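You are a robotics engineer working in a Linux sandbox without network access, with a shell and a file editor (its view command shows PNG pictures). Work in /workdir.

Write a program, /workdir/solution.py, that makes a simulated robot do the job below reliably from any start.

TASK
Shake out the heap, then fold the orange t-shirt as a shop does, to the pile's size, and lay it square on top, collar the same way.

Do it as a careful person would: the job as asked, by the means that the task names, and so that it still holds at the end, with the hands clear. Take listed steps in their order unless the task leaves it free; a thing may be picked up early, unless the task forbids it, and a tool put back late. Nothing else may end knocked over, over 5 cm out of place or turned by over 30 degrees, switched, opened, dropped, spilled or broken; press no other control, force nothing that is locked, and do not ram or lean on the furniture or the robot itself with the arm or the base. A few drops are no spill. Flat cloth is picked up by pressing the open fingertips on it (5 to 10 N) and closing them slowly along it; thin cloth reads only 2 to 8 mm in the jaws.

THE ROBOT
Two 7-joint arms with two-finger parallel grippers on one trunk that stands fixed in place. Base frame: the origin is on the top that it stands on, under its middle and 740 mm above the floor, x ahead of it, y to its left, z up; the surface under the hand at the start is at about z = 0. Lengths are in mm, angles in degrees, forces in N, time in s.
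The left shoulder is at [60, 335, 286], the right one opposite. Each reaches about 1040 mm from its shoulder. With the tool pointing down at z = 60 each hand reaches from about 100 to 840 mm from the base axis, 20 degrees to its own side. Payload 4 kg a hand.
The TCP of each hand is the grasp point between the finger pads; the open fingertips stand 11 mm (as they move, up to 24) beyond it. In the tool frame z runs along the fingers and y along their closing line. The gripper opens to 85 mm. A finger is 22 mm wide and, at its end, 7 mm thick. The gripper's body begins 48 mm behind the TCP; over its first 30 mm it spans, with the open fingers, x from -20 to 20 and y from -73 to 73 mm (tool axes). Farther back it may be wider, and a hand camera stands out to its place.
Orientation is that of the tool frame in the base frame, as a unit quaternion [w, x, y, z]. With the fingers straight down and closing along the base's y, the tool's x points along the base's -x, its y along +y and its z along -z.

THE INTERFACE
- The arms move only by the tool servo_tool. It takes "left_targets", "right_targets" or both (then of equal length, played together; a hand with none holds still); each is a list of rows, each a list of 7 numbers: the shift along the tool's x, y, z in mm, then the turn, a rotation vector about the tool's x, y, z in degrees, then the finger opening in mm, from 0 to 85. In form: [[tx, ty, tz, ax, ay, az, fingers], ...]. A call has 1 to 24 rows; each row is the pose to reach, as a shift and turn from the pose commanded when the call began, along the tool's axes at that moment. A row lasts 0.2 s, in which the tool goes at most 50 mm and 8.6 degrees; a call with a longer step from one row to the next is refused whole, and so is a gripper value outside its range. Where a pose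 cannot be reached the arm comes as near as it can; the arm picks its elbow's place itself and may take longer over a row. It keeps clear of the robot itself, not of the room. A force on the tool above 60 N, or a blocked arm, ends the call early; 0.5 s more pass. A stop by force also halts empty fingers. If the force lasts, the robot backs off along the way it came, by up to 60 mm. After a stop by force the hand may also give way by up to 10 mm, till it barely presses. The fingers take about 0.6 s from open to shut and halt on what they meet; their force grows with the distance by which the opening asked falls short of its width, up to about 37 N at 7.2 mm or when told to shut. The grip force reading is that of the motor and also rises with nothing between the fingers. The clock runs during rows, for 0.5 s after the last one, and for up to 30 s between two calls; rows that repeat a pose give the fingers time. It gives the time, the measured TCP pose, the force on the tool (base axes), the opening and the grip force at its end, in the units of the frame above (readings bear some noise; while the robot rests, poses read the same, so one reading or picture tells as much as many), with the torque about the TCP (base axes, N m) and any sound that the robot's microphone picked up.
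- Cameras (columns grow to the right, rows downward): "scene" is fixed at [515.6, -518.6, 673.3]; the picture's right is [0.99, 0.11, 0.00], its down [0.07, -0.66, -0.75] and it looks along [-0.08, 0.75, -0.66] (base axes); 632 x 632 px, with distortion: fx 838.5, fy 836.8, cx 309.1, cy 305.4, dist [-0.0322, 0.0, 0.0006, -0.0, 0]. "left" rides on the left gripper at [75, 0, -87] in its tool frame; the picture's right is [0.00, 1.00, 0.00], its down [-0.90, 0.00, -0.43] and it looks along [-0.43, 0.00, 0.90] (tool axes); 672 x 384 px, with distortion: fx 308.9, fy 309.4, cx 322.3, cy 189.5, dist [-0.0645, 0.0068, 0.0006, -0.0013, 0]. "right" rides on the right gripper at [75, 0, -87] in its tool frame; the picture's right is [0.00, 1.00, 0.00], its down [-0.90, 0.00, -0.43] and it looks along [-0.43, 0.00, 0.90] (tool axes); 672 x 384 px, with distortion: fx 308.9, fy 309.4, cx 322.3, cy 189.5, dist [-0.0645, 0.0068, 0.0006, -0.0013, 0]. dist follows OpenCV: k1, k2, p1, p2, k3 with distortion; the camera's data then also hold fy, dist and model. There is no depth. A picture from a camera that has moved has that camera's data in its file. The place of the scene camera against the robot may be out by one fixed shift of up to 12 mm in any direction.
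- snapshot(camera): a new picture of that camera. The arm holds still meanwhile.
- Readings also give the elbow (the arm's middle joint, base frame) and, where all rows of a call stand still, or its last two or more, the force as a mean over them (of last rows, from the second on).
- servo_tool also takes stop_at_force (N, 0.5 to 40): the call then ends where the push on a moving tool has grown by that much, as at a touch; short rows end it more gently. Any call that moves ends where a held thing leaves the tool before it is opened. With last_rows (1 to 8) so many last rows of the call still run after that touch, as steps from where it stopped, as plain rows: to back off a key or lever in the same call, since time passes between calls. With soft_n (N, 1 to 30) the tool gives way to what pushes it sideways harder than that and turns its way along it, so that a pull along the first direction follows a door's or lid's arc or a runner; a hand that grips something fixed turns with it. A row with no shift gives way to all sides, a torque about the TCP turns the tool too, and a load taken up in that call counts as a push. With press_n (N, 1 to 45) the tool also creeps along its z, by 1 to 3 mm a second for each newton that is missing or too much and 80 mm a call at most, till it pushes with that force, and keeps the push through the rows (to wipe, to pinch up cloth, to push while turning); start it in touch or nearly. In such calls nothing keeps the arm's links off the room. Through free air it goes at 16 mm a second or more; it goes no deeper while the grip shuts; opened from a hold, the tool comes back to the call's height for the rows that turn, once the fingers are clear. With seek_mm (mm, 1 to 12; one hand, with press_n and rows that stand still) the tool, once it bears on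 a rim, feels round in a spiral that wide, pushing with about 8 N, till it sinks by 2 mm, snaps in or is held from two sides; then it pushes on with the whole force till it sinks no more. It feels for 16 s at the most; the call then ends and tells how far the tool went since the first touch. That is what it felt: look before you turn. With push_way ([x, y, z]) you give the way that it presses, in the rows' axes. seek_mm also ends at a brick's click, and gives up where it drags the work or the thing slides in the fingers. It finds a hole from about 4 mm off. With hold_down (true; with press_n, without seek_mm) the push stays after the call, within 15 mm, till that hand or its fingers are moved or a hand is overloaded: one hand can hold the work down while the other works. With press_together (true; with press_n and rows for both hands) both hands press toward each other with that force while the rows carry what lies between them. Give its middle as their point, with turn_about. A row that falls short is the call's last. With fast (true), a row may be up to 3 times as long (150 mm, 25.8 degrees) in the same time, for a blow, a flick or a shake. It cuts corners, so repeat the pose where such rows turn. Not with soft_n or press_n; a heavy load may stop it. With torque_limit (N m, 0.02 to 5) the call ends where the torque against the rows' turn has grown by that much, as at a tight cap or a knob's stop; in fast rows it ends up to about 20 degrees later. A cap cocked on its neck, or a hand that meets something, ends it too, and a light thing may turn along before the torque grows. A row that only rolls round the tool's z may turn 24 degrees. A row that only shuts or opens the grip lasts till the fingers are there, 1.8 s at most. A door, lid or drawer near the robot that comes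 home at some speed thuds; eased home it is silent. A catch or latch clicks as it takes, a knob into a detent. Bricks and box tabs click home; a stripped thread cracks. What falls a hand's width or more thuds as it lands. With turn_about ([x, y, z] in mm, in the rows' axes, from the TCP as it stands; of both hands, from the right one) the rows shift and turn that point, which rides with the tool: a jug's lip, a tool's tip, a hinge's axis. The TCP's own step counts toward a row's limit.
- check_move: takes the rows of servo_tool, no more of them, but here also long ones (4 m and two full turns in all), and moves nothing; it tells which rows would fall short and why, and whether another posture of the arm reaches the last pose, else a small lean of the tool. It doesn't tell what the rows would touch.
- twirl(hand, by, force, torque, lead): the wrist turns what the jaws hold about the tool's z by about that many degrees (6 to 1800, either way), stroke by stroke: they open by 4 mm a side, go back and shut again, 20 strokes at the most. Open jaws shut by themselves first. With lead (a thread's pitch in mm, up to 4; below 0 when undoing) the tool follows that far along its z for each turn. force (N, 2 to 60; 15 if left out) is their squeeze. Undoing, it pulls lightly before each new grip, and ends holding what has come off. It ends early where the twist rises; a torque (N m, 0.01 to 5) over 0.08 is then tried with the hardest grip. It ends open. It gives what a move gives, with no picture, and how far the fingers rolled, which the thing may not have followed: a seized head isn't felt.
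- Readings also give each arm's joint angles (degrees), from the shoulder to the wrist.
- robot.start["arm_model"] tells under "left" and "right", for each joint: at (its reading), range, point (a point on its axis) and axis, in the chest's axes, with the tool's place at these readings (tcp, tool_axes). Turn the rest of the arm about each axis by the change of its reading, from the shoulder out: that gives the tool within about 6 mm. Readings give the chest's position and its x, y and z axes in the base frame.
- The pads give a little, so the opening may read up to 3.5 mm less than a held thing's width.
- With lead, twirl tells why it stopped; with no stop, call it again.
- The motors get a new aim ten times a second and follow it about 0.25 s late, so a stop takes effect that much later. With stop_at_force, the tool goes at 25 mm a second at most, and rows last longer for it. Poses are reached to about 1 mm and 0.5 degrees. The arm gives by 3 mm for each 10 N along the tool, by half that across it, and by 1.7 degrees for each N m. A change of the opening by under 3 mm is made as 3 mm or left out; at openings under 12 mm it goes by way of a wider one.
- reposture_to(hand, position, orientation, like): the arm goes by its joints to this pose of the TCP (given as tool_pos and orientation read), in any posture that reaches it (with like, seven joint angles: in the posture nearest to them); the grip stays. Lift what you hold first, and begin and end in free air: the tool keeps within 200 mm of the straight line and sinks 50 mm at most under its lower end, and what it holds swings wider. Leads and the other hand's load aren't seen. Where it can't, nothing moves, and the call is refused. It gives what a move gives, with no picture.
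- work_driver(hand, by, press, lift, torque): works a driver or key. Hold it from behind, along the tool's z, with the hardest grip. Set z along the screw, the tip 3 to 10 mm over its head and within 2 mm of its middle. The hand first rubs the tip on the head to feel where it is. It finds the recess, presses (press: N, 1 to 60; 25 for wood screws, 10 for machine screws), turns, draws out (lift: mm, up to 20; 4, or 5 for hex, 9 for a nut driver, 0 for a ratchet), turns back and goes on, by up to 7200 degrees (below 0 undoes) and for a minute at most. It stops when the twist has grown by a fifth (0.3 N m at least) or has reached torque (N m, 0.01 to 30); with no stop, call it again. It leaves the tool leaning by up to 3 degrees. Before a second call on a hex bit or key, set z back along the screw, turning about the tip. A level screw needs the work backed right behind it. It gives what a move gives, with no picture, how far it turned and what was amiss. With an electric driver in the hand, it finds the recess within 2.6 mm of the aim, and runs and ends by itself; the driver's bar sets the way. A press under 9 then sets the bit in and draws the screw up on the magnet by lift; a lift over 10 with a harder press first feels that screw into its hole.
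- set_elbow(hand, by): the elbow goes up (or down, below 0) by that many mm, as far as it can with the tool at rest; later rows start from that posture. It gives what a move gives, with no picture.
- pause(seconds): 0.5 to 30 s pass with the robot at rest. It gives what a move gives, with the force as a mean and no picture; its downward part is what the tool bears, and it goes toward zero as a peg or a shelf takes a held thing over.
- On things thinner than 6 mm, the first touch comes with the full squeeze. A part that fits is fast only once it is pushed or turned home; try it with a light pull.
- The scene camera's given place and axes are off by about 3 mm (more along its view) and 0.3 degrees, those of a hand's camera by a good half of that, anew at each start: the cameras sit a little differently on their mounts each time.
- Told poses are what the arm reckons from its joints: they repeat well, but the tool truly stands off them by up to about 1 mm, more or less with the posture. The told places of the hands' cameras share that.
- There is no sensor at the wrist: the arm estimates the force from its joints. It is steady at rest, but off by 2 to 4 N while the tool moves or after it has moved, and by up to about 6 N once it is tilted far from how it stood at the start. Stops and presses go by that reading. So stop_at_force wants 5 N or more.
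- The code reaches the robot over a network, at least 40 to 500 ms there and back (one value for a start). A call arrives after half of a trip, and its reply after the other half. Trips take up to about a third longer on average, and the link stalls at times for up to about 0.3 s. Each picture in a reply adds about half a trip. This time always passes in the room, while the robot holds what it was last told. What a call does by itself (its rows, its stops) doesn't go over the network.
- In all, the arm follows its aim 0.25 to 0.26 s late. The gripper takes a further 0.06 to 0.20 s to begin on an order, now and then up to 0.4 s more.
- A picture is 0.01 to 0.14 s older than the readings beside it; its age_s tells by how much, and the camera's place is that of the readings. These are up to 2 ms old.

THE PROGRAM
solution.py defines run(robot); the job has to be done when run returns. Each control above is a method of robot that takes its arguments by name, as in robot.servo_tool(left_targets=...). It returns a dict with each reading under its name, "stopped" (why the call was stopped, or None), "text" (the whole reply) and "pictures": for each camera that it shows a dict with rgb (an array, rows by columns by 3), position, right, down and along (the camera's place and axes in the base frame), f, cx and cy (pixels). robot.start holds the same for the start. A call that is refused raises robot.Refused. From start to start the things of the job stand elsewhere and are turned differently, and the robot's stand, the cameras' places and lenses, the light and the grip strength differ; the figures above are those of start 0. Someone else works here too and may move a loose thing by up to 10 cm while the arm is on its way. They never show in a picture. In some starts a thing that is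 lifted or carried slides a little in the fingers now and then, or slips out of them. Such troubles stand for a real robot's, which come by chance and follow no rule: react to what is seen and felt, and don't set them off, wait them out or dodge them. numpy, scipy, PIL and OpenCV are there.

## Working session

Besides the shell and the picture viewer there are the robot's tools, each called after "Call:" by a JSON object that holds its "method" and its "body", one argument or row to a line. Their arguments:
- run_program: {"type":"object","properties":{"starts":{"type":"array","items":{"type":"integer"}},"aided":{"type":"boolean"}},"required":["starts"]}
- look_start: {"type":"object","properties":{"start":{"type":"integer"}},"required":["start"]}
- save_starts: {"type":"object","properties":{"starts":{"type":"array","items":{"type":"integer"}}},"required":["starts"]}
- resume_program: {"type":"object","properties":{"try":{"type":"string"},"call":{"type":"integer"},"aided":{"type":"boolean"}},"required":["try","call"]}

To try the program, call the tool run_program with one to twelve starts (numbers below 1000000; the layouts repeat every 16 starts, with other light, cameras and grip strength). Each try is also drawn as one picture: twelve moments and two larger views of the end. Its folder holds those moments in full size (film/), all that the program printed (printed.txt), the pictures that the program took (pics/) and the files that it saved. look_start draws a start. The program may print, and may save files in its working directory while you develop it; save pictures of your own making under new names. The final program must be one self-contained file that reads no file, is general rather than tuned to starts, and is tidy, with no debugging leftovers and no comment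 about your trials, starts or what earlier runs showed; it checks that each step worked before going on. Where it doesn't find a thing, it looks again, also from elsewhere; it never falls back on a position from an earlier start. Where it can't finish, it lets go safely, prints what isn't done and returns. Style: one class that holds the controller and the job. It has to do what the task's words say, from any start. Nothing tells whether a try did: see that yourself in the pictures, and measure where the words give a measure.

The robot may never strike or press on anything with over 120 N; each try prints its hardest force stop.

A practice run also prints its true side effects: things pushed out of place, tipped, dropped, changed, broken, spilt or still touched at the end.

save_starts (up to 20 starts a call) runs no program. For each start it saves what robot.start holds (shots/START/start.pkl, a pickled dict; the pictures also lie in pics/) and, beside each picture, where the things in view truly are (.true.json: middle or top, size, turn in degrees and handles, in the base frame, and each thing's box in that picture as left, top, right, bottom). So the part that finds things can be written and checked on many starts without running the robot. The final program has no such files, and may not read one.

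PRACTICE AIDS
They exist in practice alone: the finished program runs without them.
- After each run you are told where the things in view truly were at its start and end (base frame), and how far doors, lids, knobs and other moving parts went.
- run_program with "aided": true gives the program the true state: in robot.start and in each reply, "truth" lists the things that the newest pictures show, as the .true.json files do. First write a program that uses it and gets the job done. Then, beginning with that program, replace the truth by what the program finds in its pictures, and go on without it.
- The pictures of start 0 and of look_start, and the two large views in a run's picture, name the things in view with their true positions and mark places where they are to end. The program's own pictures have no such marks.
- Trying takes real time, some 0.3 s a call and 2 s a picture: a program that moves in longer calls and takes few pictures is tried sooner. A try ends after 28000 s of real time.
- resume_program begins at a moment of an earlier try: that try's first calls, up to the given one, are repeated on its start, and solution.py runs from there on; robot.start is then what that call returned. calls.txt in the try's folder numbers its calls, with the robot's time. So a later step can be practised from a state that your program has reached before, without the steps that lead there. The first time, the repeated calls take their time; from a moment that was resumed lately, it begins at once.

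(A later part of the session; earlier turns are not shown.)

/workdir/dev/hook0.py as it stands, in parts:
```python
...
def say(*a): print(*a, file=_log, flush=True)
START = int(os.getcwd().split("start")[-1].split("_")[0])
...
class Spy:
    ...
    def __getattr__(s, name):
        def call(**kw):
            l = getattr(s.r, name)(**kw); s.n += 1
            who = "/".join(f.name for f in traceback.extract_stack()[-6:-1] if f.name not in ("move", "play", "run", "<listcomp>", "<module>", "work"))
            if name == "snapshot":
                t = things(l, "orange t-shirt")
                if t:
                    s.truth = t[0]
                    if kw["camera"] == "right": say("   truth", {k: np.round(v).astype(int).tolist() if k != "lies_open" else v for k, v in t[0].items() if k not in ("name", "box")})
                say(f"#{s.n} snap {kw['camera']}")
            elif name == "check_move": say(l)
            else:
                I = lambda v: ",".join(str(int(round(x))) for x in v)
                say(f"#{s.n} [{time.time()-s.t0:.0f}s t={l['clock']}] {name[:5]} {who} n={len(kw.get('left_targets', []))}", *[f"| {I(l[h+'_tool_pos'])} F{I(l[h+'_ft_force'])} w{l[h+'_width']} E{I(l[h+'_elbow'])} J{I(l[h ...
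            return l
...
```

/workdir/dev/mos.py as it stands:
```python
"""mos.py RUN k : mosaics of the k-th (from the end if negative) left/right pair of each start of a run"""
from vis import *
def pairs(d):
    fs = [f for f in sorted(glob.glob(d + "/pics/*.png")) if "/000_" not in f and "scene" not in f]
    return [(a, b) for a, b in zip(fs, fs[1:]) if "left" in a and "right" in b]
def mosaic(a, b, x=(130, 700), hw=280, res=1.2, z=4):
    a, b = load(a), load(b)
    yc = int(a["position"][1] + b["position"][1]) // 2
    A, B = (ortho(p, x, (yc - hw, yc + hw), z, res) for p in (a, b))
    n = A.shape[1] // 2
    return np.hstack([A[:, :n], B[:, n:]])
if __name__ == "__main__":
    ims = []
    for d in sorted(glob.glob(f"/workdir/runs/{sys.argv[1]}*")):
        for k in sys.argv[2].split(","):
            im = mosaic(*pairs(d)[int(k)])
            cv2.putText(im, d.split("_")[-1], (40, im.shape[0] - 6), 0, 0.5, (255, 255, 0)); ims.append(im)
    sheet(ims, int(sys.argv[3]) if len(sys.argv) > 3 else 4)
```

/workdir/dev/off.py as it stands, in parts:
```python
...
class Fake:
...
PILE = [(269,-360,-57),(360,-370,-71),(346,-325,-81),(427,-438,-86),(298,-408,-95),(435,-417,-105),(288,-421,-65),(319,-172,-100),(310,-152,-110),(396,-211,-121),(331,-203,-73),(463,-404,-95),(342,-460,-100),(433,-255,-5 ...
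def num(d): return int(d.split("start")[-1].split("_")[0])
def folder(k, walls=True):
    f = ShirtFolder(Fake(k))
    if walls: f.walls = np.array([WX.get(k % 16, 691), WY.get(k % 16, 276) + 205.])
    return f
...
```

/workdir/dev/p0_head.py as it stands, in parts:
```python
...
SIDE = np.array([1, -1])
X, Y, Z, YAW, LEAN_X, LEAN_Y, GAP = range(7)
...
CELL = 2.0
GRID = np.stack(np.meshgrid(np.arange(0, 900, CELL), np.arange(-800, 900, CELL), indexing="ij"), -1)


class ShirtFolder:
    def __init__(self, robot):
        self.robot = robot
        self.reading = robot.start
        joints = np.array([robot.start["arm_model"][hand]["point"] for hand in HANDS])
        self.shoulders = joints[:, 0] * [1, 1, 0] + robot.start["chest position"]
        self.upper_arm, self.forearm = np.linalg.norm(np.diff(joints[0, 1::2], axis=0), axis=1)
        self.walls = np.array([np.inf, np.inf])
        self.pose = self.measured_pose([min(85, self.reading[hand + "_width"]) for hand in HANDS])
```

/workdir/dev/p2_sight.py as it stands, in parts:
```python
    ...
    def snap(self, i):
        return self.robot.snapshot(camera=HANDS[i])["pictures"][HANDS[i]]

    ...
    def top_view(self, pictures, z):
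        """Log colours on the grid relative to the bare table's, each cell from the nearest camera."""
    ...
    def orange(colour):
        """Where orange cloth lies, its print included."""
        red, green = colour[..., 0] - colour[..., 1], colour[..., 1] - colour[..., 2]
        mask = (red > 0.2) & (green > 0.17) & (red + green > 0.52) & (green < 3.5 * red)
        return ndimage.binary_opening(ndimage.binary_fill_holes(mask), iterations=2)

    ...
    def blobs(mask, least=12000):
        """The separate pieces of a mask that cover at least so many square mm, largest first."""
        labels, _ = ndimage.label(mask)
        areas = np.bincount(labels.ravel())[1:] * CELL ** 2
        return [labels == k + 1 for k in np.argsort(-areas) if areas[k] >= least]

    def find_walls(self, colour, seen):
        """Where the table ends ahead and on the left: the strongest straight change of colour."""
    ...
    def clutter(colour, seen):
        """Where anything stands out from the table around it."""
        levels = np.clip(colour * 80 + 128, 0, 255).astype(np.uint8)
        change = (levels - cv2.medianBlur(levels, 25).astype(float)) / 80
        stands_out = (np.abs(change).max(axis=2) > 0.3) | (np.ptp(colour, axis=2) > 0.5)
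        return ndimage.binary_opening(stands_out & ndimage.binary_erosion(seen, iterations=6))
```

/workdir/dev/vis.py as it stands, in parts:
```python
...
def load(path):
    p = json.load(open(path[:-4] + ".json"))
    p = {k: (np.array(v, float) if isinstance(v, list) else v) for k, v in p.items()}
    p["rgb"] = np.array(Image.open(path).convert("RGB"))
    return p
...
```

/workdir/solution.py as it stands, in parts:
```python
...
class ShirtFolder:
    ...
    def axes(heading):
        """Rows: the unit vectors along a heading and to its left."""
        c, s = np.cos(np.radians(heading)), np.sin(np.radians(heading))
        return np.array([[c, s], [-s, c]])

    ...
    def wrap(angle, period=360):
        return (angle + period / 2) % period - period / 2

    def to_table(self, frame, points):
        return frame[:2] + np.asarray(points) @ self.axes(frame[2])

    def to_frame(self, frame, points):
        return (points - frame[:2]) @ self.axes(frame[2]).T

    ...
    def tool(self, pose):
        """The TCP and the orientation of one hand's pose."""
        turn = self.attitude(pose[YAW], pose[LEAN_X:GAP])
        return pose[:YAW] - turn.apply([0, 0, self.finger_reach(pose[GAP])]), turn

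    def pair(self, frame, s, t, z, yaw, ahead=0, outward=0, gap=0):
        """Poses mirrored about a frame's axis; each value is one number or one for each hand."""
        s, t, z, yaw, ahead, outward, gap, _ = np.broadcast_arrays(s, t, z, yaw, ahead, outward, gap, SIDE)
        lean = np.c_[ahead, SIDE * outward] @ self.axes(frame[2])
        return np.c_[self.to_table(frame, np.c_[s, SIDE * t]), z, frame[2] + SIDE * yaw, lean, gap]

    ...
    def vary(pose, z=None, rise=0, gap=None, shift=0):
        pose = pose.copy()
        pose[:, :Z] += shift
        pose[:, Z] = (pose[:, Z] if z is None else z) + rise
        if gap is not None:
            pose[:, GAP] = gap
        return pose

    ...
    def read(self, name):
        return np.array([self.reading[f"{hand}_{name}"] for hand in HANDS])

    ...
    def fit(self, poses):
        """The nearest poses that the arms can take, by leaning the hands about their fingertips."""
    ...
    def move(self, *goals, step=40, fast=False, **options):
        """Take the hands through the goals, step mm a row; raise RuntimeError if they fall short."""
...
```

View /tmp/v.png

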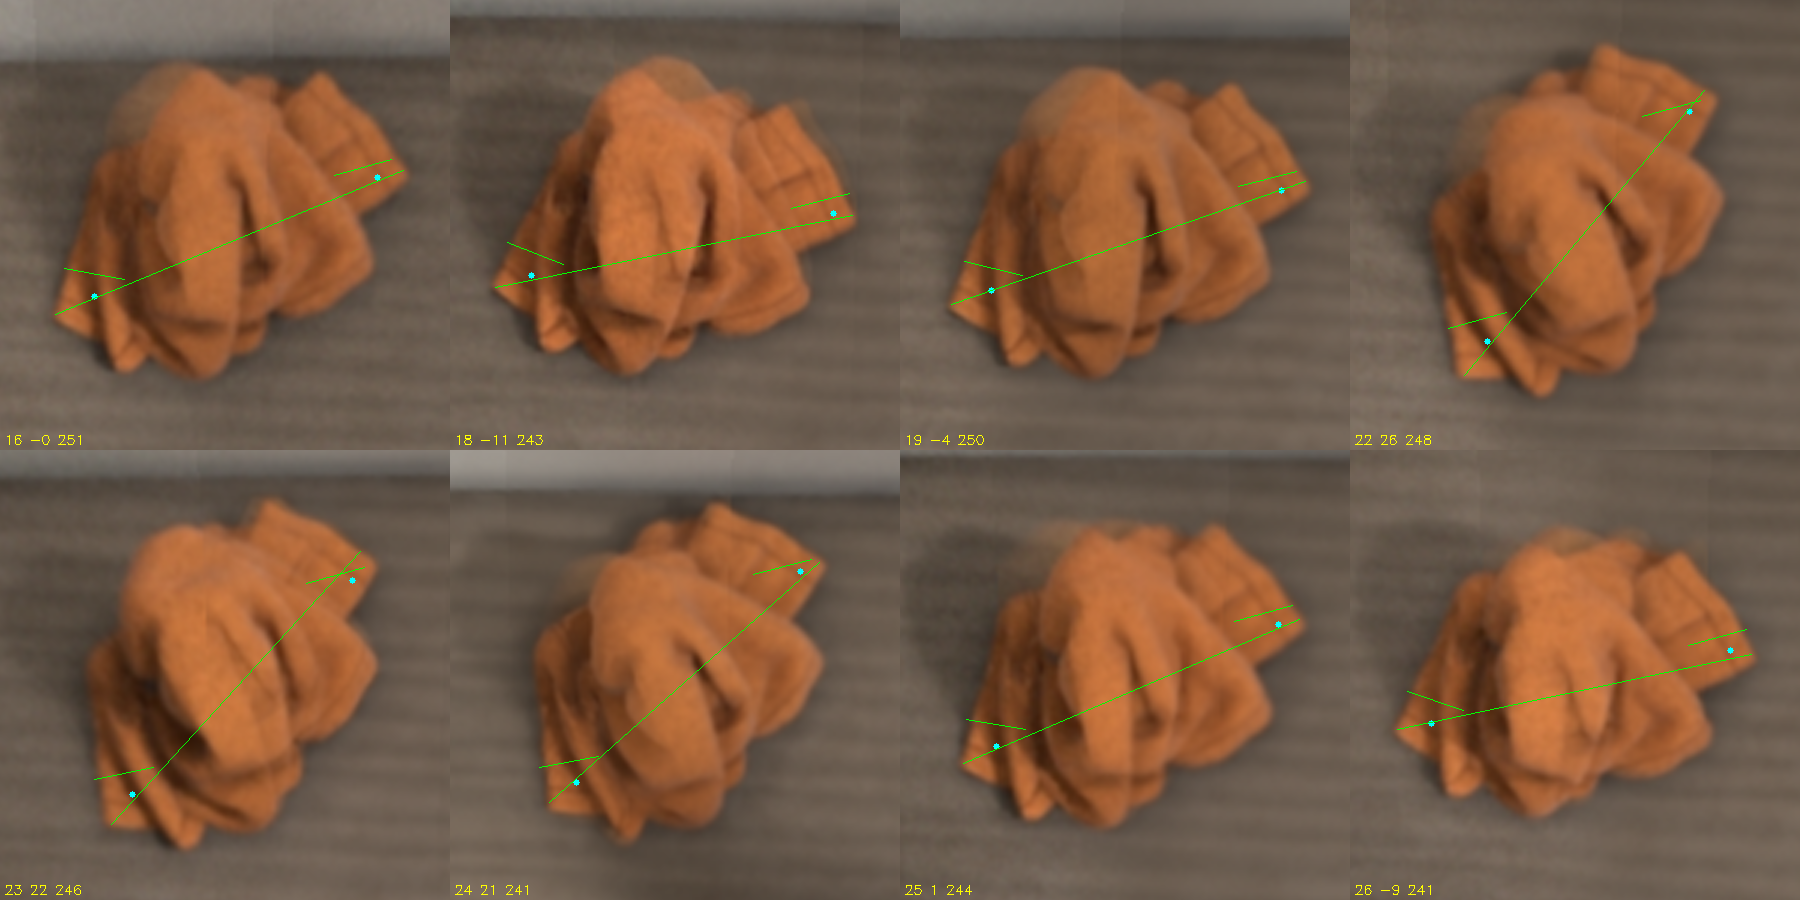

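```bash
cd /workdir/dev; python3 - <<'E'
s=open('p0_head.py').read()
s=s.replace('''indexing="ij"), -1)

''','''indexing="ij"), -1)
SEARCH = np.array([[0, 0], [90, 0], [0, -130], [0, 130], [-90, 0]])

# The shirt lying open, in mm: its body, and the middle of a cuff from the middle of the hem.
WIDTH, LENGTH = 310, 435
CUFF_S, CUFF_T = -285, 222

''')
s=s.replace("        self.walls = np.array([np.inf, np.inf])\n","        self.walls = np.array([np.inf, np.inf])\n        self.pile = self.pile_size = self.pile_top = self.lane = self.place = None\n")
open('p0_head.py','w').write(s)
E
cat > p3_find.py <<'E'
    # ---- Finding things ----

    def look(self, place):
        """Pictures of both hand cameras from high above a place."""
        clear = self.vary(self.pose, z=np.maximum(self.pose[:, Z], 170))
        above = self.pair(np.array([*place, 0]), 0, 150, 450, 90, outward=-10, gap=85)
        self.move(clear, above, above, step=100, fast=True)
        return [self.snap(0), self.snap(1)]

    def look_at_pile(self, place):
        """A picture of the right hand's camera from straight above the pile."""
        clear = self.vary(self.pose, z=np.maximum(self.pose[:, Z], 170))
        above = self.pair(np.array([*place, 0]), [max(0, 380 - place[X]), 0], [400, 45], 420, 90,
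                          outward=-13, gap=85)
        self.move(clear, above, above, step=100, fast=True)
        return self.snap(1)

    @staticmethod
    def sample(values, points):
        cells = np.round((points - GRID[0, 0]) / CELL).astype(int)
        cells = np.clip(cells, 0, np.array(values.shape[:2]) - 1)
        return values[cells[..., 0], cells[..., 1]]

    def box(self, mask, heading):
        """The frame, nearest to a heading, and the size of the smallest rectangle round a mask."""
        points = GRID[mask]
        centre, _, angle = cv2.minAreaRect(points.astype(np.float32))
        frame = np.array([*centre, heading + self.wrap(angle - heading, 90)])
        return frame, np.ptp(self.to_frame(frame, points), axis=0)

    def on_pile(self, margin):
        return np.all(np.abs(self.to_frame(self.pile, GRID)) < self.pile_size / 2 + margin, axis=2)

    def printed(self, picture, z):
        """The piece of cloth that shows the most print, the print's middle and its heading."""
        colour, _ = self.top_view([picture], z)
        pieces = [(cloth, *self.ink(colour, cloth)) for cloth in self.blobs(self.orange(colour))]
        pieces = [piece for piece in pieces if piece[1].sum() * CELL ** 2 > 2000 and piece[2].any()]
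        if not pieces:
            return None
        cloth, white, dark = max(pieces, key=lambda piece: piece[1].sum())
        middle = GRID[white].mean(axis=0)
        return cloth, middle, self.heading(middle - GRID[dark].mean(axis=0))

    def survey(self):
        """Find the walls, the pile, the heap and a free lane in which to lay the shirt out."""
        between_hands = np.array([350, self.pose[:, Y].mean()])
        for offset in SEARCH:
            pictures = self.look(between_hands + offset)
            colour, seen = self.top_view(pictures, 0)
            self.walls = self.find_walls(colour, seen)
            pile = self.printed(pictures[1], 0)
            heaps = [cloth for cloth in self.blobs(self.orange(colour)) if pile and not (cloth & pile[0]).any()]
            if heaps and self.measure_pile(pictures[1], pile[1]):
                self.place = GRID[heaps[0]].mean(axis=0)
                cloths = ndimage.binary_dilation(heaps[0] | pile[0], iterations=15)
                self.choose_lane(self.clutter(colour, seen) & ~cloths | self.on_pile(0))
                return
        raise RuntimeError("the heap and the pile were not both found")

    def measure_pile(self, afar, middle):
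        """The pile's height from the print's parallax, then its frame (toward the collar) and size."""
        above = self.look_at_pile(middle)
        found = self.printed(above, 0)
        if not found:
            return False
        slants = [(p["position"][:Z] - at) / p["position"][Z] for p, at in ((afar, middle), (above, found[1]))]
        parallax = slants[0] - slants[1]
        self.pile_top = (found[1] - middle) @ parallax / (parallax @ parallax)
        cloth, _, heading = self.printed(above, 0.75 * self.pile_top)
        self.pile, self.pile_size = self.box(cloth, heading)
        return True

    def choose_lane(self, taken):
        """Where the hem is to lie so that the open shirt keeps clear of everything else."""
        x = min(600, max(self.walls[X] - 90, min(self.walls[X] - 62, 560)))
        taken = taken & (GRID[..., X] > x - LENGTH + 40) & (GRID[..., X] < x)
        room = ndimage.distance_transform_edt(~taken) * CELL
        s = np.arange(-LENGTH + 60, 0, 10.0)
        half = np.where(np.abs(s - CUFF_S) < 60, CUFF_T + 10, WIDTH / 2 + 15)
        shape = np.concatenate([np.c_[s, half * share] for share in np.linspace(-1, 1, 41)])
        ys = self.place[Y] + np.arange(-200, 200, 4)
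        clearance = np.array([self.sample(room, shape + [x, y]).min() for y in ys])
        self.lane = np.array([x, ys[np.argmax(np.minimum(clearance, 30) - 0.05 * np.abs(ys))], 0])

    def find_shirt(self, z=4):
        """The top view's colours and the shirt's mask, seen from above its middle."""
        for offset in (SEARCH[0], *SEARCH):
            above = self.place + offset
            colour, _ = self.top_view(self.look(above), z)
            found = self.blobs(self.orange(colour) & ~self.on_pile(6))
            if found:
                self.place = GRID[found[0]].mean(axis=0)
                if np.linalg.norm(self.place - above) < 70 + np.linalg.norm(offset):
                    return colour, found[0]
        raise RuntimeError("the shirt was not found")

    def two_ends(self, mask):
        """Grips just inside the two points of an outline that lie farthest apart, the left first."""
        points = GRID[mask]
        hull = cv2.convexHull(points.astype(np.float32))[:, 0]
        spans = (hull[:, None] - hull).reshape(-1, 2)
        way = spans[np.argmax(np.linalg.norm(spans, axis=1) * (spans[:, Y] >= 0))]
        along = points @ way / np.linalg.norm(way)
        return np.array([points[side * along > (side * along).max() - 25].mean(axis=0) for side in SIDE])

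    def corners(self, mask):
        """The points at which an outline turns sharply outward."""
        outline = max(cv2.findContours(mask.astype(np.uint8), cv2.RETR_EXTERNAL, cv2.CHAIN_APPROX_NONE)[0], key=len)
        points = GRID[outline[:, 0, 1], outline[:, 0, 0]]
        cover = self.sample(cv2.GaussianBlur(mask.astype(np.float32), (0, 0), 16 / CELL), points)
        return points[(cover < 0.39) & (cover == ndimage.minimum_filter1d(cover, 31, mode="wrap"))]

    def find_hem(self, mask):
        """The frame, heading outward, of a straight square-cornered end as wide as the body."""
        corners = self.corners(mask)
        best, hem = 0.85, None
        for left in corners:
            for right in corners:
                half = np.linalg.norm(left - right) / 2
                if not 0.88 < 2 * half / WIDTH < 1.1:
                    continue
                frame = np.array([*(left + right) / 2, self.wrap(self.heading(left - right) - 90)])
                fits = []
                for beyond in (-18, 18):
                    rim = [np.linspace([beyond, -half + 20], [beyond, half - 20], 20)]
                    rim += [np.linspace([-20, t], [-140, t], 10) for t in SIDE * (half + beyond)]
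                    fits.append(self.sample(mask, self.to_table(frame, np.concatenate(rim))) == (beyond < 0))
                if np.mean(fits) > best:
                    best, hem = np.mean(fits), (frame, half)
        return hem

    def edges(self, frame, mask, s):
        """How far the cloth reaches to the left and to the right of a frame's axis at s."""
        points = self.to_frame(frame, GRID[mask])
        across = points[np.abs(points[:, 0] - s) < 4, 1]
        return np.array([across.max(), -across.min()]) if len(across) else np.zeros(2)

    def ends(self, frame, mask, t):
        """Where the cloth begins and where it ends along a frame's axis, at t left and right of it."""
        points = self.to_frame(frame, GRID[mask])
        lines = [points[np.abs(points[:, 1] - at) < 5, 0] for at in SIDE * t]
        return np.array([[line.min(), line.max()] if len(line) else [0, 0] for line in lines]).T

    def body(self, mask, stretch, heading=0):
        """The frame at the far end of the cloth, midway between its sides; its length and width."""
        frame = np.array([*GRID[mask].mean(axis=0), heading])
        for _ in range(3):
            along = self.to_frame(frame, GRID[mask])[:, 0]
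            end = np.percentile(along, 98) + 0.018 * np.ptp(along)
            back = np.linspace(*stretch, 20)
            edges = np.array([self.edges(frame, mask, end - s) for s in back])
            slope, offset = np.polyfit(-back, edges @ SIDE / 2, 1)
            frame = np.array([*self.to_table(frame, [end, offset]), frame[2] + np.degrees(np.arctan(slope))])
        return frame, end - along.min(), np.median(edges.sum(axis=1))

E
cat > p4_job.py <<'E'
    # ---- Handling cloth ----

    def pinch(self, grips, inward=0, thickness=2):
        """Press the open fingertips on the cloth and shut them slowly; tell whether both hold it.

        With inward, each hand moves that way as it shuts, so that its outer finger turns the edge up.
        """
        grips = self.fit(self.vary(grips, z=thickness))
        slant = np.abs([self.tool(pose)[1].as_matrix()[Z] for pose in grips])

        def closing(share):
            gap = grips[:, GAP] * (1 - share)
            return self.vary(grips, gap=gap, shift=inward * share, rise=7 * slant[:, 0] + gap / 2 * slant[:, 1])

        self.move(self.vary(grips, z=190), self.vary(grips, z=70), step=100, fast=True)
        free = self.read("ft_force")[:, Z]
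        self.move(*[self.vary(closing(0), rise=rise) for rise in (14, 6, 2, 0)])
        grips[:, Z] -= np.clip(0.3 * (7 + free - self.read("ft_force")[:, Z]), -6, 3)
        self.move(*[closing(share) for share in np.linspace(0, 1 - 13 / grips[:, GAP].min(), OPT["shut"])], closing(1))
        self.move(self.vary(self.pose, rise=12))
        holds = np.all(self.read("width") > 0.8)
        if not holds:
            self.let_go()
        return holds

    def let_go(self, gap=36):
        self.move(*[self.vary(self.pose, gap=gap, rise=rise) for rise in (0, 15, 60)])

    def shake_and_lay(self, half, yaw, end):
        """Shake the hanging shirt, then lay it down away from the robot with the hands ending at x = end."""
        def hands(x, z):
            return self.pair(self.lane * [0, 1, 0], x, half, z, yaw)

        first = max(end - 385, 125)
        self.move(*[hands(max(first, 300), z) for z in (480, 425, 495, 425, 495, 495)], step=140, fast=True)
        self.move(hands(first, 470), hands(first, 425), hands(first + 15, 385), hands(end - 20, 50),
                  hands(end, 20), step=35)
        self.let_go()

    # ---- The job ----

    def spread_by_ends(self, mask):
        """Take the heap by its two ends, draw them apart till the cloth is taut, shake and lay it."""
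        ends = self.two_ends(mask)
        frame = np.array([*ends.mean(axis=0), self.heading(ends[0] - ends[1]) - 90])
        half = np.linalg.norm(ends[0] - ends[1]) / 2
        if not self.pinch(self.pair(frame, 0, half, 0, 0, gap=34)):
            return
        aloft = np.array([300, self.lane[Y], 0])
        self.move(self.vary(self.pose, z=160), self.pair(aloft, 0, half, 440, 0))
        try:
            self.move(self.pair(aloft, 0, max(half, 205), 440, 0), step=5, stop_at_force=6)
        except RuntimeError:
            if np.any(self.read("width") < 0.8):
                raise
        end = min(self.walls[X] - 80, 620)
        self.shake_and_lay(np.ptp(self.pose[:, Y]) / 2 - 8, 0, end)
        self.place = np.array([end - 130, self.lane[Y]])

    def spread_by_hem(self, frame, half):
        """Take the shirt by the corners of its hem, shake it and lay it out in the lane."""
        half -= 16
        slide = OPT["hemslide"]
        if not self.pinch(self.pair(self.facing_away(frame), (11 - 4 * slide) * (1 if abs(frame[2]) > 90 else -1), half, 0, 90, gap=32),
                          inward=-16 * slide * self.axes(frame[2])[0]):
            return
        self.move(self.pair(np.array([380, self.lane[Y], 0]), 0, half - 2, 250, 90),
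                  self.pair(np.array([300, self.lane[Y], 0]), 0, half - 2, 470, 90))
        self.shake_and_lay(half - 2, 90, self.lane[X] - 24)
        self.place = self.lane[:2] - [210, 0]

    def facing_away(self, frame):
        return np.array([*frame[:2], self.wrap(frame[2], 180)])

    def shake_out(self):
        """Open the shirt until it lies flat and face down with its collar toward the robot."""
        for _ in range(4):
            colour, mask = self.find_shirt()
            hem = self.find_hem(mask)
            say("hem", hem, mask.sum() * 4, self.body(mask, (30, 200)))
            if hem is None:
                self.spread_by_ends(mask)
            elif abs(hem[0][2]) < 20 and self.body(mask, (30, 200))[1] > 0.9 * LENGTH:
                return mask
            else:
                self.spread_by_hem(*hem)
        raise RuntimeError("the shirt did not come to lie open")

    def turn_flaps(self, frame, s, t, line, landing, height):
        """One hand after the other carries what it holds over its fold line and lets go."""
        for i in range(2):
            arc = [self.pair(frame, s + (landing - s) * share, line + (t - line) * np.cos(np.pi * share),
                             8 + (height - 8) * share + 0.75 * (t - line) * np.sin(np.pi * share), 180)
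                   for share in np.linspace(0, 1, 4 + int(np.max(t - line) / 20))[1:]]
            arc += [self.vary(arc[-1], gap=28, rise=rise) for rise in (0, 25, 70)]
            arc.append(self.pair(frame, s, 190, 110, 180, gap=28))
            self.move(*[np.where(np.arange(2)[:, None] == i, poses, self.pose) for poses in arc], step=44)

    def fold_sides(self, mask):
        """Fold both sides and sleeves onto the back, to the pile's width."""
        frame, _, _ = self.body(mask, (30, 200))
        line = self.pile_size[1] / 2
        inward = -SIDE[:, None] * self.axes(frame[2])[1]
        if OPT["hemfirst"]:
            t = self.edges(frame, mask, -55) - 10
            if self.pinch(self.pair(frame, -55, t, 0, 180, gap=30)):
                self.turn_flaps(frame, -55, t, line, -55, 12)
        points = self.to_frame(frame, GRID[mask])
        sleeves = [points[(side * points[:, 1] > WIDTH / 2 + 10) & (points[:, 0] < -180), 0] for side in SIDE]
        s = np.array([sleeve.mean() if len(sleeve) else CUFF_S for sleeve in sleeves])
        t = np.array([self.edges(frame, mask, s[i])[i] for i in range(2)]) - 10
        say("cuffs", s, t)
        if not self.pinch(self.pair(frame, s, t, 0, 180, gap=30)):
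            raise RuntimeError("a cuff was missed")
        t = np.maximum(t, CUFF_T - 10)
        self.move(self.pair(frame, s, t, 12, 180), step=10)
        self.turn_flaps(frame, s, t, line + OPT["dF"], s - OPT["shift"], 16)

    def fold_half(self):
        _, mask = self.find_shirt(8)
        frame, length, width = self.body(mask, (30, 350))
        say("strip", frame, length, width, [self.edges(frame, mask, -s).round().tolist() for s in (20, 100, 200, 300, 360)])
        if OPT["half"] == "hem":
            t = self.edges(frame, mask, -25) - 20
            s = self.ends(frame, mask, t)[1] - 12
            yaw = [90, 270]
            if not self.pinch(self.pair(frame, s, t, 0, yaw, outward=-10, gap=36), thickness=4):
                raise RuntimeError("the hem was missed")
            t = t.mean()
            lift = [self.pair(frame, at, t, z, yaw, outward=-10) for at, z in ((-20, 60), (-35, 190), (-130, 180))]
            self.move(*lift, lift[-1])
            colour, _ = self.top_view([self.snap(0), self.snap(1)], 4)
            points = self.to_frame(frame, GRID[self.orange(colour) & mask])
            collar = points[np.abs(points[:, 1]) < 70, 0].min()
            say("collar", collar)
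            landing = collar + OPT["short"] + 16
            self.move(*[self.pair(frame, landing + at, t, z, yaw, outward=-10) for at, z in ((70, 130), (15, 65), (0, 24))])
            self.place = self.to_table(frame, [collar + 110, 0])
        else:
            t = self.edges(frame, mask, 65 - length) - 20
            s = self.ends(frame, mask, t)[0] + 10
            yaw = [75, 255]
            if not self.pinch(self.pair(frame, s, t, 0, yaw, outward=-10, gap=36), thickness=3):
                raise RuntimeError("a shoulder was missed")
            crease = (OPT["short"] - 15 - length) / 2
            self.move(*[self.pair(frame, crease - (crease - s) * np.cos(np.pi * share), t,
                                  3 + 28 * share + 0.7 * (crease - s) * np.sin(np.pi * share), yaw, outward=-10)
                        for share in np.linspace(0, 1, 17)[1:]], step=45)
            self.place = self.to_table(frame, [-110, 0])
        self.let_go()

    def stack(self):
        _, mask = self.find_shirt(12)
        frame, size = self.box(mask, 0)
        say("packet", frame, size, mask.sum() * 4 / size.prod())
        way = -1 if OPT["half"] == "hem" else 1
        t, gap, slide = 69, OPT["gap"], OPT["slide"]
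        yaw = np.array([90, 270]) + way * 10
        s = self.ends(frame, mask, t)[(way + 1) // 2] - way * (gap / 2 - 7)
        inward = -way * slide * gap / 2
        if not self.pinch(self.pair(frame, s, t, 0, yaw, outward=-10, gap=gap), inward=inward * self.axes(frame[2])[0], thickness=4):
            raise RuntimeError("the folded shirt was missed")
        s = way * (s + inward)
        hang = size[0] / 2 + s.mean()
        self.move(self.pair(frame, way * (s - 25), t, 70, yaw, outward=-10),
                  self.pair(frame, way * (s - hang + 30), t, hang + 10, [90, 270], outward=-10),
                  self.pair(frame, way * (s - hang + 30), t, hang + self.pile_top + 40, [90, 270], outward=-10), step=35)
        self.robot.snapshot(camera="scene")

        def hands(back, z):
            return self.pair(self.pile, s - back, t, self.pile_top + z, [90, 270], outward=-10)

        self.move(hands(hang - 90, hang + 40), hands(hang - 10, hang + 25), step=35)
        self.snap(0), self.snap(1)
        self.move(hands(hang - 10, hang), hands(hang - 30, hang - 20), hands(25, 55), hands(0, 22), step=25)
        self.let_go(gap)
        self.look_at_pile(self.pile[:2])
        self.robot.snapshot(camera="scene")

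    def work(self):
        self.survey()
        say("survey", self.walls, self.pile, self.pile_size, self.pile_top, self.lane)
        self.fold_sides(self.shake_out())
        self.fold_half()
        self.stack()

E
cat > hook1.py <<'E'
OPT = dict(shut=4, hemslide=0, hemfirst=0, dF=0, shift=10, half="hem", short=20, gap=44, slide=0.5)
def run(robot):
    OPT.update(VARIANTS.get(START, {})); say(OPT)
    np.set_printoptions(precision=1, suppress=True)
    try: ShirtFolder(Spy(robot)).work()
    except Exception: say(traceback.format_exc()[-900:])
E
cat > var.py <<'E'
VARIANTS = {}
for n, k in enumerate([32, 33, 34, 35, 36, 37, 38, 39, 40, 41, 42, 43]):
    VARIANTS[k] = dict(hemslide=n % 2, hemfirst=(n // 2) % 2, half="collar" if k in (33, 35, 36, 43) else "hem", slide=[0.5, 1, 0][n % 3], dF=[-2, 2][(n // 2) % 2])
E
cat > mk.sh <<'E'
#!/bin/bash
cd /workdir/dev; cat p[0-9]_*.py hook0.py var.py hook1.py > ../solution.py; python3 -c "import ast;ast.parse(open('/workdir/solution.py').read())"
E
bash mk.sh; python3 - <<'E'
from off import *
np.set_printoptions(precision=1, suppress=True)
for d in sorted(glob.glob("/workdir/runs/009*")):
    k=num(d); f=folder(k); pics=[load(p) for p in pairs(d)[0]]
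    c,seen=f.top_view(pics,0); bl=f.blobs(f.orange(c)); p=PILE[k%16]
    f.pile=np.array([p[0],p[1],p[2]+90.]); f.pile_size=np.array([229,189]); f.place=GRID[bl[1]].mean(0)
    f.choose_lane(f.clutter(c,seen)&~ndimage.binary_dilation(bl[0]|bl[1],iterations=15)|f.on_pile(0))
    pr=f.printed(pics[1],42)
    print(k%16,f.lane,f.walls[1]-205-23-f.lane[1],f.two_ends(bl[1]).ravel(),f.to_frame(f.pile,pr[1]),round(pr[2]-f.pile[2],1))
for d in sorted(glob.glob("/workdir/runs/008*")):
    k=num(d); f=folder(k); p=PILE[k%16]
    f.pile=np.array([p[0],p[1],p[2]+90.]); f.pile_size=np.array([229,189])
    for pr in pairs(d)[:2]:
        c,_=f.top_view([load(p) for p in pr],4); m=f.blobs(f.orange(c)&~f.on_pile(6))[0]
        print(k,f.find_hem(m),m.sum()*4,*f.body(m,(30,200))[:1],np.array(f.body(m,(30,200))[1:]))
E
```

```text
0 [600.   17.1   0. ] 235.94763470781686 [ 524.4   57.1  633.1 -135.8] [-19.    0.3] -5.1
2 [600.   37.4   0. ] 265.6277094688807 [566.4 193.9 628.8  -9.1] [-20.9   5.2] -3.3
3 [600.  -5.   0.] 258.0356510745891 [ 516.9   57.7  612.3 -140.8] [-19.8   4.4] -1.6
6 [600.  -40.8   0. ] 243.82029485987516 [ 425.8   -3.3  607.4 -127.1] [-18.    3.3] -3.7
7 [600. 196.   0.] 307.01306854580395 [521.7 358.7 696.  229.6] [-19.2   3. ] -2.6
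8 [529.   49.2   0. ] 403.8486420090078 [393.4 316.7 553.5 178.5] [-23.5   4.2] -1.4
9 [600. 190.   0.] 262.9958065784301 [492.4 338.  599.7 152.4] [-25.6   0.4] -0.9
10 [560. 150.   0.] 252.99294532627866 [434.9 245.8 497.5  44.7] [-19.4   3.5] -2.3
11 [600.  -49.9   0. ] 252.9003418353931 [513.5  29.1 702.  -80.8] [-25.1   1.1] -2.7
12 [600.  -58.5   0. ] 261.5456226066288 [ 465.9   55.8  610.3 -102. ] [-24.5   0.6] -3.1
13 [600.   85.5   0. ] 317.473747175329 [518.4 216.9 631.9  40.5] [-16.3   7.4] -4.2
15 [600.    7.4   0. ] 245.55923920221898 [453.5 120.2 643.2  12.6] [-24.2   4.2] -2.0
0 (array([ 311. ,   -7. , -176.6]), np.float64(151.2679741386127)) 101304 [612.2   9.6   1.5] [310.2 318. ]
0 (array([650. ,  13. ,   0.8]), np.float64(143.01398533010678)) 134008 [638.9   4.8  -0.6] [422.4 308.1]
1 (array([ 309. ,   -9. , -175.1]), np.float64(151.5585695366646)) 101676 [608.2  10.2   1.2] [312. 322.]
1 (array([640. ,   5. ,  -3.2]), np.float64(143.22360140703069)) 118392 [639.1   0.1  -7.6] [389.1 306. ]
11 (array([ 357. ,  -52. , -175.9]), np.float64(152.3975065412817)) 101472 [659.9 -34.5   0.8] [315.8 318. ]
11 (array([666. , -35. ,   2.3]), np.float64(149.12075643584967)) 140616 [671.8 -43.2  -0.3] [439.5 316. ]
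12 (array([ 308. ,  -54. , -176.2]), np.float64(152.3285921946369)) 102096 [608.4 -39.2   0.3] [310.8 322. ]
12 (array([640. , -41. ,  -4.8]), np.float64(143.50261321662404)) 119768 [639.5 -47.3  -7.5] [386.7 303.4]
14 (array([ 311. ,   -8. , -175.1]), np.float64(152.55490814785344)) 101068 [613.3   2.8  -2. ] [317.3 322.1]
14 (array([637. ,   7. ,  -4.9]), np.float64(151.5585695366646)) 125536 [637.9   3.6  -4.6] [429.1 301.4]
15 (array([ 309. ,   -1. , -174.4]), np.float64(153.73353570382747)) 100320 [608.9  12.4  -1.6] [315.8 320. ]
15 (array([643. ,  15. ,   0.4]), np.float64(149.00335566691106)) 137884 [649.4   7.7  -0.8] [436.8 316.1]
17 (array([ 313. ,  -11. , -173.7]), np.float64(153.9415473483361)) 101240 [612.2  19.9   3.5] [314.7 321.1]
17 (array([631. ,   7. ,  -1.1]), np.float64(153.0294089382822)) 127344 [641.8   8.4   1.3] [405.1 312.2]
2 (array([ 367. ,   40. , -174.4]), np.float64(152.73833834371774)) 101400 [662.   55.6   0.8] [310.3 322. ]
2 (array([654. ,  60. ,   1.6]), np.float64(146.05478424207814)) 121196 [657.4  56.9  -0.9] [380.9 304.2]
3 (array([ 311. ,   -7. , -175.1]), np.float64(153.55129436120035)) 102092 [612.2  21.6   3.8] [313.9 322. ]
3 (array([660. ,   5. ,  -6.2]), np.float64(147.8681845428556)) 133944 [654.9   4.6  -3. ] [433.4 314.7]
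4 (array([ 309. ,   -6. , -175.7]), np.float64(148.4082207965583)) 99252 [610.1   7.5  -0.4] [312.5 314. ]
4 None 135216 [645.9   7.3   1.2] [441.  300.1]
5 (array([ 311. ,  -10. , -175.1]), np.float64(152.55490814785344)) 99780 [608.6  13.5   2. ] [310. 319.]
5 (array([652. ,  13. ,  -1.6]), np.float64(141.05672617780408)) 110460 [651.6  11.1  -0.7] [373.2 298.1]
6 (array([ 308. ,  -52. , -175.4]), np.float64(150.47923444781344)) 100300 [607.9 -36.8  -1.1] [312.1 318. ]
6 (array([634., -39.,   0.]), np.float64(143.0)) 124188 [636.8 -47.2  -4.2] [414.6 300.2]
```

```bash
cd /workdir/dev; python3 - <<'E'
s=open('p3_find.py').read()
s=s.replace("""        taken = taken & (GRID[..., X] > x - LENGTH + 40) & (GRID[..., X] < x)
        room = ndimage.distance_transform_edt(~taken) * CELL
""","""        taken = taken & (GRID[..., X] > self.shoulders[0, X] + 80) & (GRID[..., X] < x)
        room = (ndimage.distance_transform_edt(~taken) - ndimage.distance_transform_edt(taken)) * CELL
""")
open('p3_find.py','w').write(s)
E
cat > dry.py <<'E'
from off import *
import off, time
np.set_printoptions(precision=1, suppress=True)
off.say = print
exec(open("/workdir/dev/hook1.py").read().split("def run")[0]); off.OPT = OPT
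for a in sys.argv[1:]: k, v = a.split("="); OPT[k] = v if v.isalpha() else eval(v)
class Dry(Fake):
    def __init__(s):
        Fake.__init__(s, 0); s.t = 0
        A = pairs("/workdir/runs/009_start16")[0]; B = pairs("/workdir/runs/008_start0")
        s.pics = [*A, "/workdir/runs/008_start0/pics/068_right.png", *A, *B[0], *B[1], *B[3], *(B[3] if OPT["half"] == "hem" else []), *B[4]] + [A[1]] * 20
    def snapshot(s, camera): return {"pictures": {camera: load(s.pics.pop(0))}} if camera != "scene" else None
    def servo_tool(s, left_targets, right_targets, fast=False, **k):
        for rows in (left_targets, right_targets):
            r = np.vstack([np.zeros(7), rows]); R = Rotation.from_rotvec(r[:, 3:6], degrees=True)
            assert np.linalg.norm(np.diff(r[:, :3], axis=0), axis=1).max() <= 50 * (3 if fast else 1)
            assert np.degrees((R[:-1].inv() * R[1:]).magnitude()).max() <= 8.6 * (3 if fast else 1)
        s.t += 0.2 * len(rows) + 0.7
        return s.start
d = Dry(); f = ShirtFolder(d); t = time.time()
m = f.measure_pile
def mp(*a):
    m(*a); f.pile = np.array([269, -360, 33.]); f.pile_size = np.array([229, 189.]); f.pile_top = 42; return True
f.measure_pile = mp
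f.work(); print("sim", d.t, "cpu", time.time() - t)
E
python3 dry.py hemfirst=1; python3 dry.py half=collar hemslide=1 | tail -3; bash mk.sh
```

```text
survey [692. 488.] [ 269. -360.   33.] [229. 189.] 42 [600.   17.1   0. ]
hem None 31444 (array([ 665.1, -107.7,  -40.4]), np.float64(228.0298471906912), np.float64(152.6265714371783))
hem (array([ 311. ,   -7. , -176.6]), np.float64(151.2679741386127)) 101304 (array([612.2,   9.6,   1.5]), np.float64(310.19308161414773), np.float64(318.0143502717132))
hem (array([650. ,  13. ,   0.8]), np.float64(143.01398533010678)) 134008 (array([638.9,   4.8,  -0.6]), np.float64(422.37654013329467), np.float64(308.0926146483655))
cuffs [-288.5 -291.3] [205.9 212.1]
strip [649.9   8.1  -0. ] 429.92 183.0 [[102.0, 104.0], [94.0, 96.0], [92.0, 90.0], [88.0, 88.0], [82.0, 88.0]]
collar -429.91999999999996
packet [576.2 -46.5 -15.9] [220.9 195.9] 0.728545211683311
sim 122.60000000000008 cpu 3.906647205352783
strip [649.9   8.1  -0. ] 429.92 183.0 [[102.0, 104.0], [94.0, 96.0], [92.0, 90.0], [88.0, 88.0], [82.0, 88.0]]
packet [582.   7.   0.] [240. 218.] 0.9035932721712538
sim 107.80000000000003 cpu 3.9474191665649414
```

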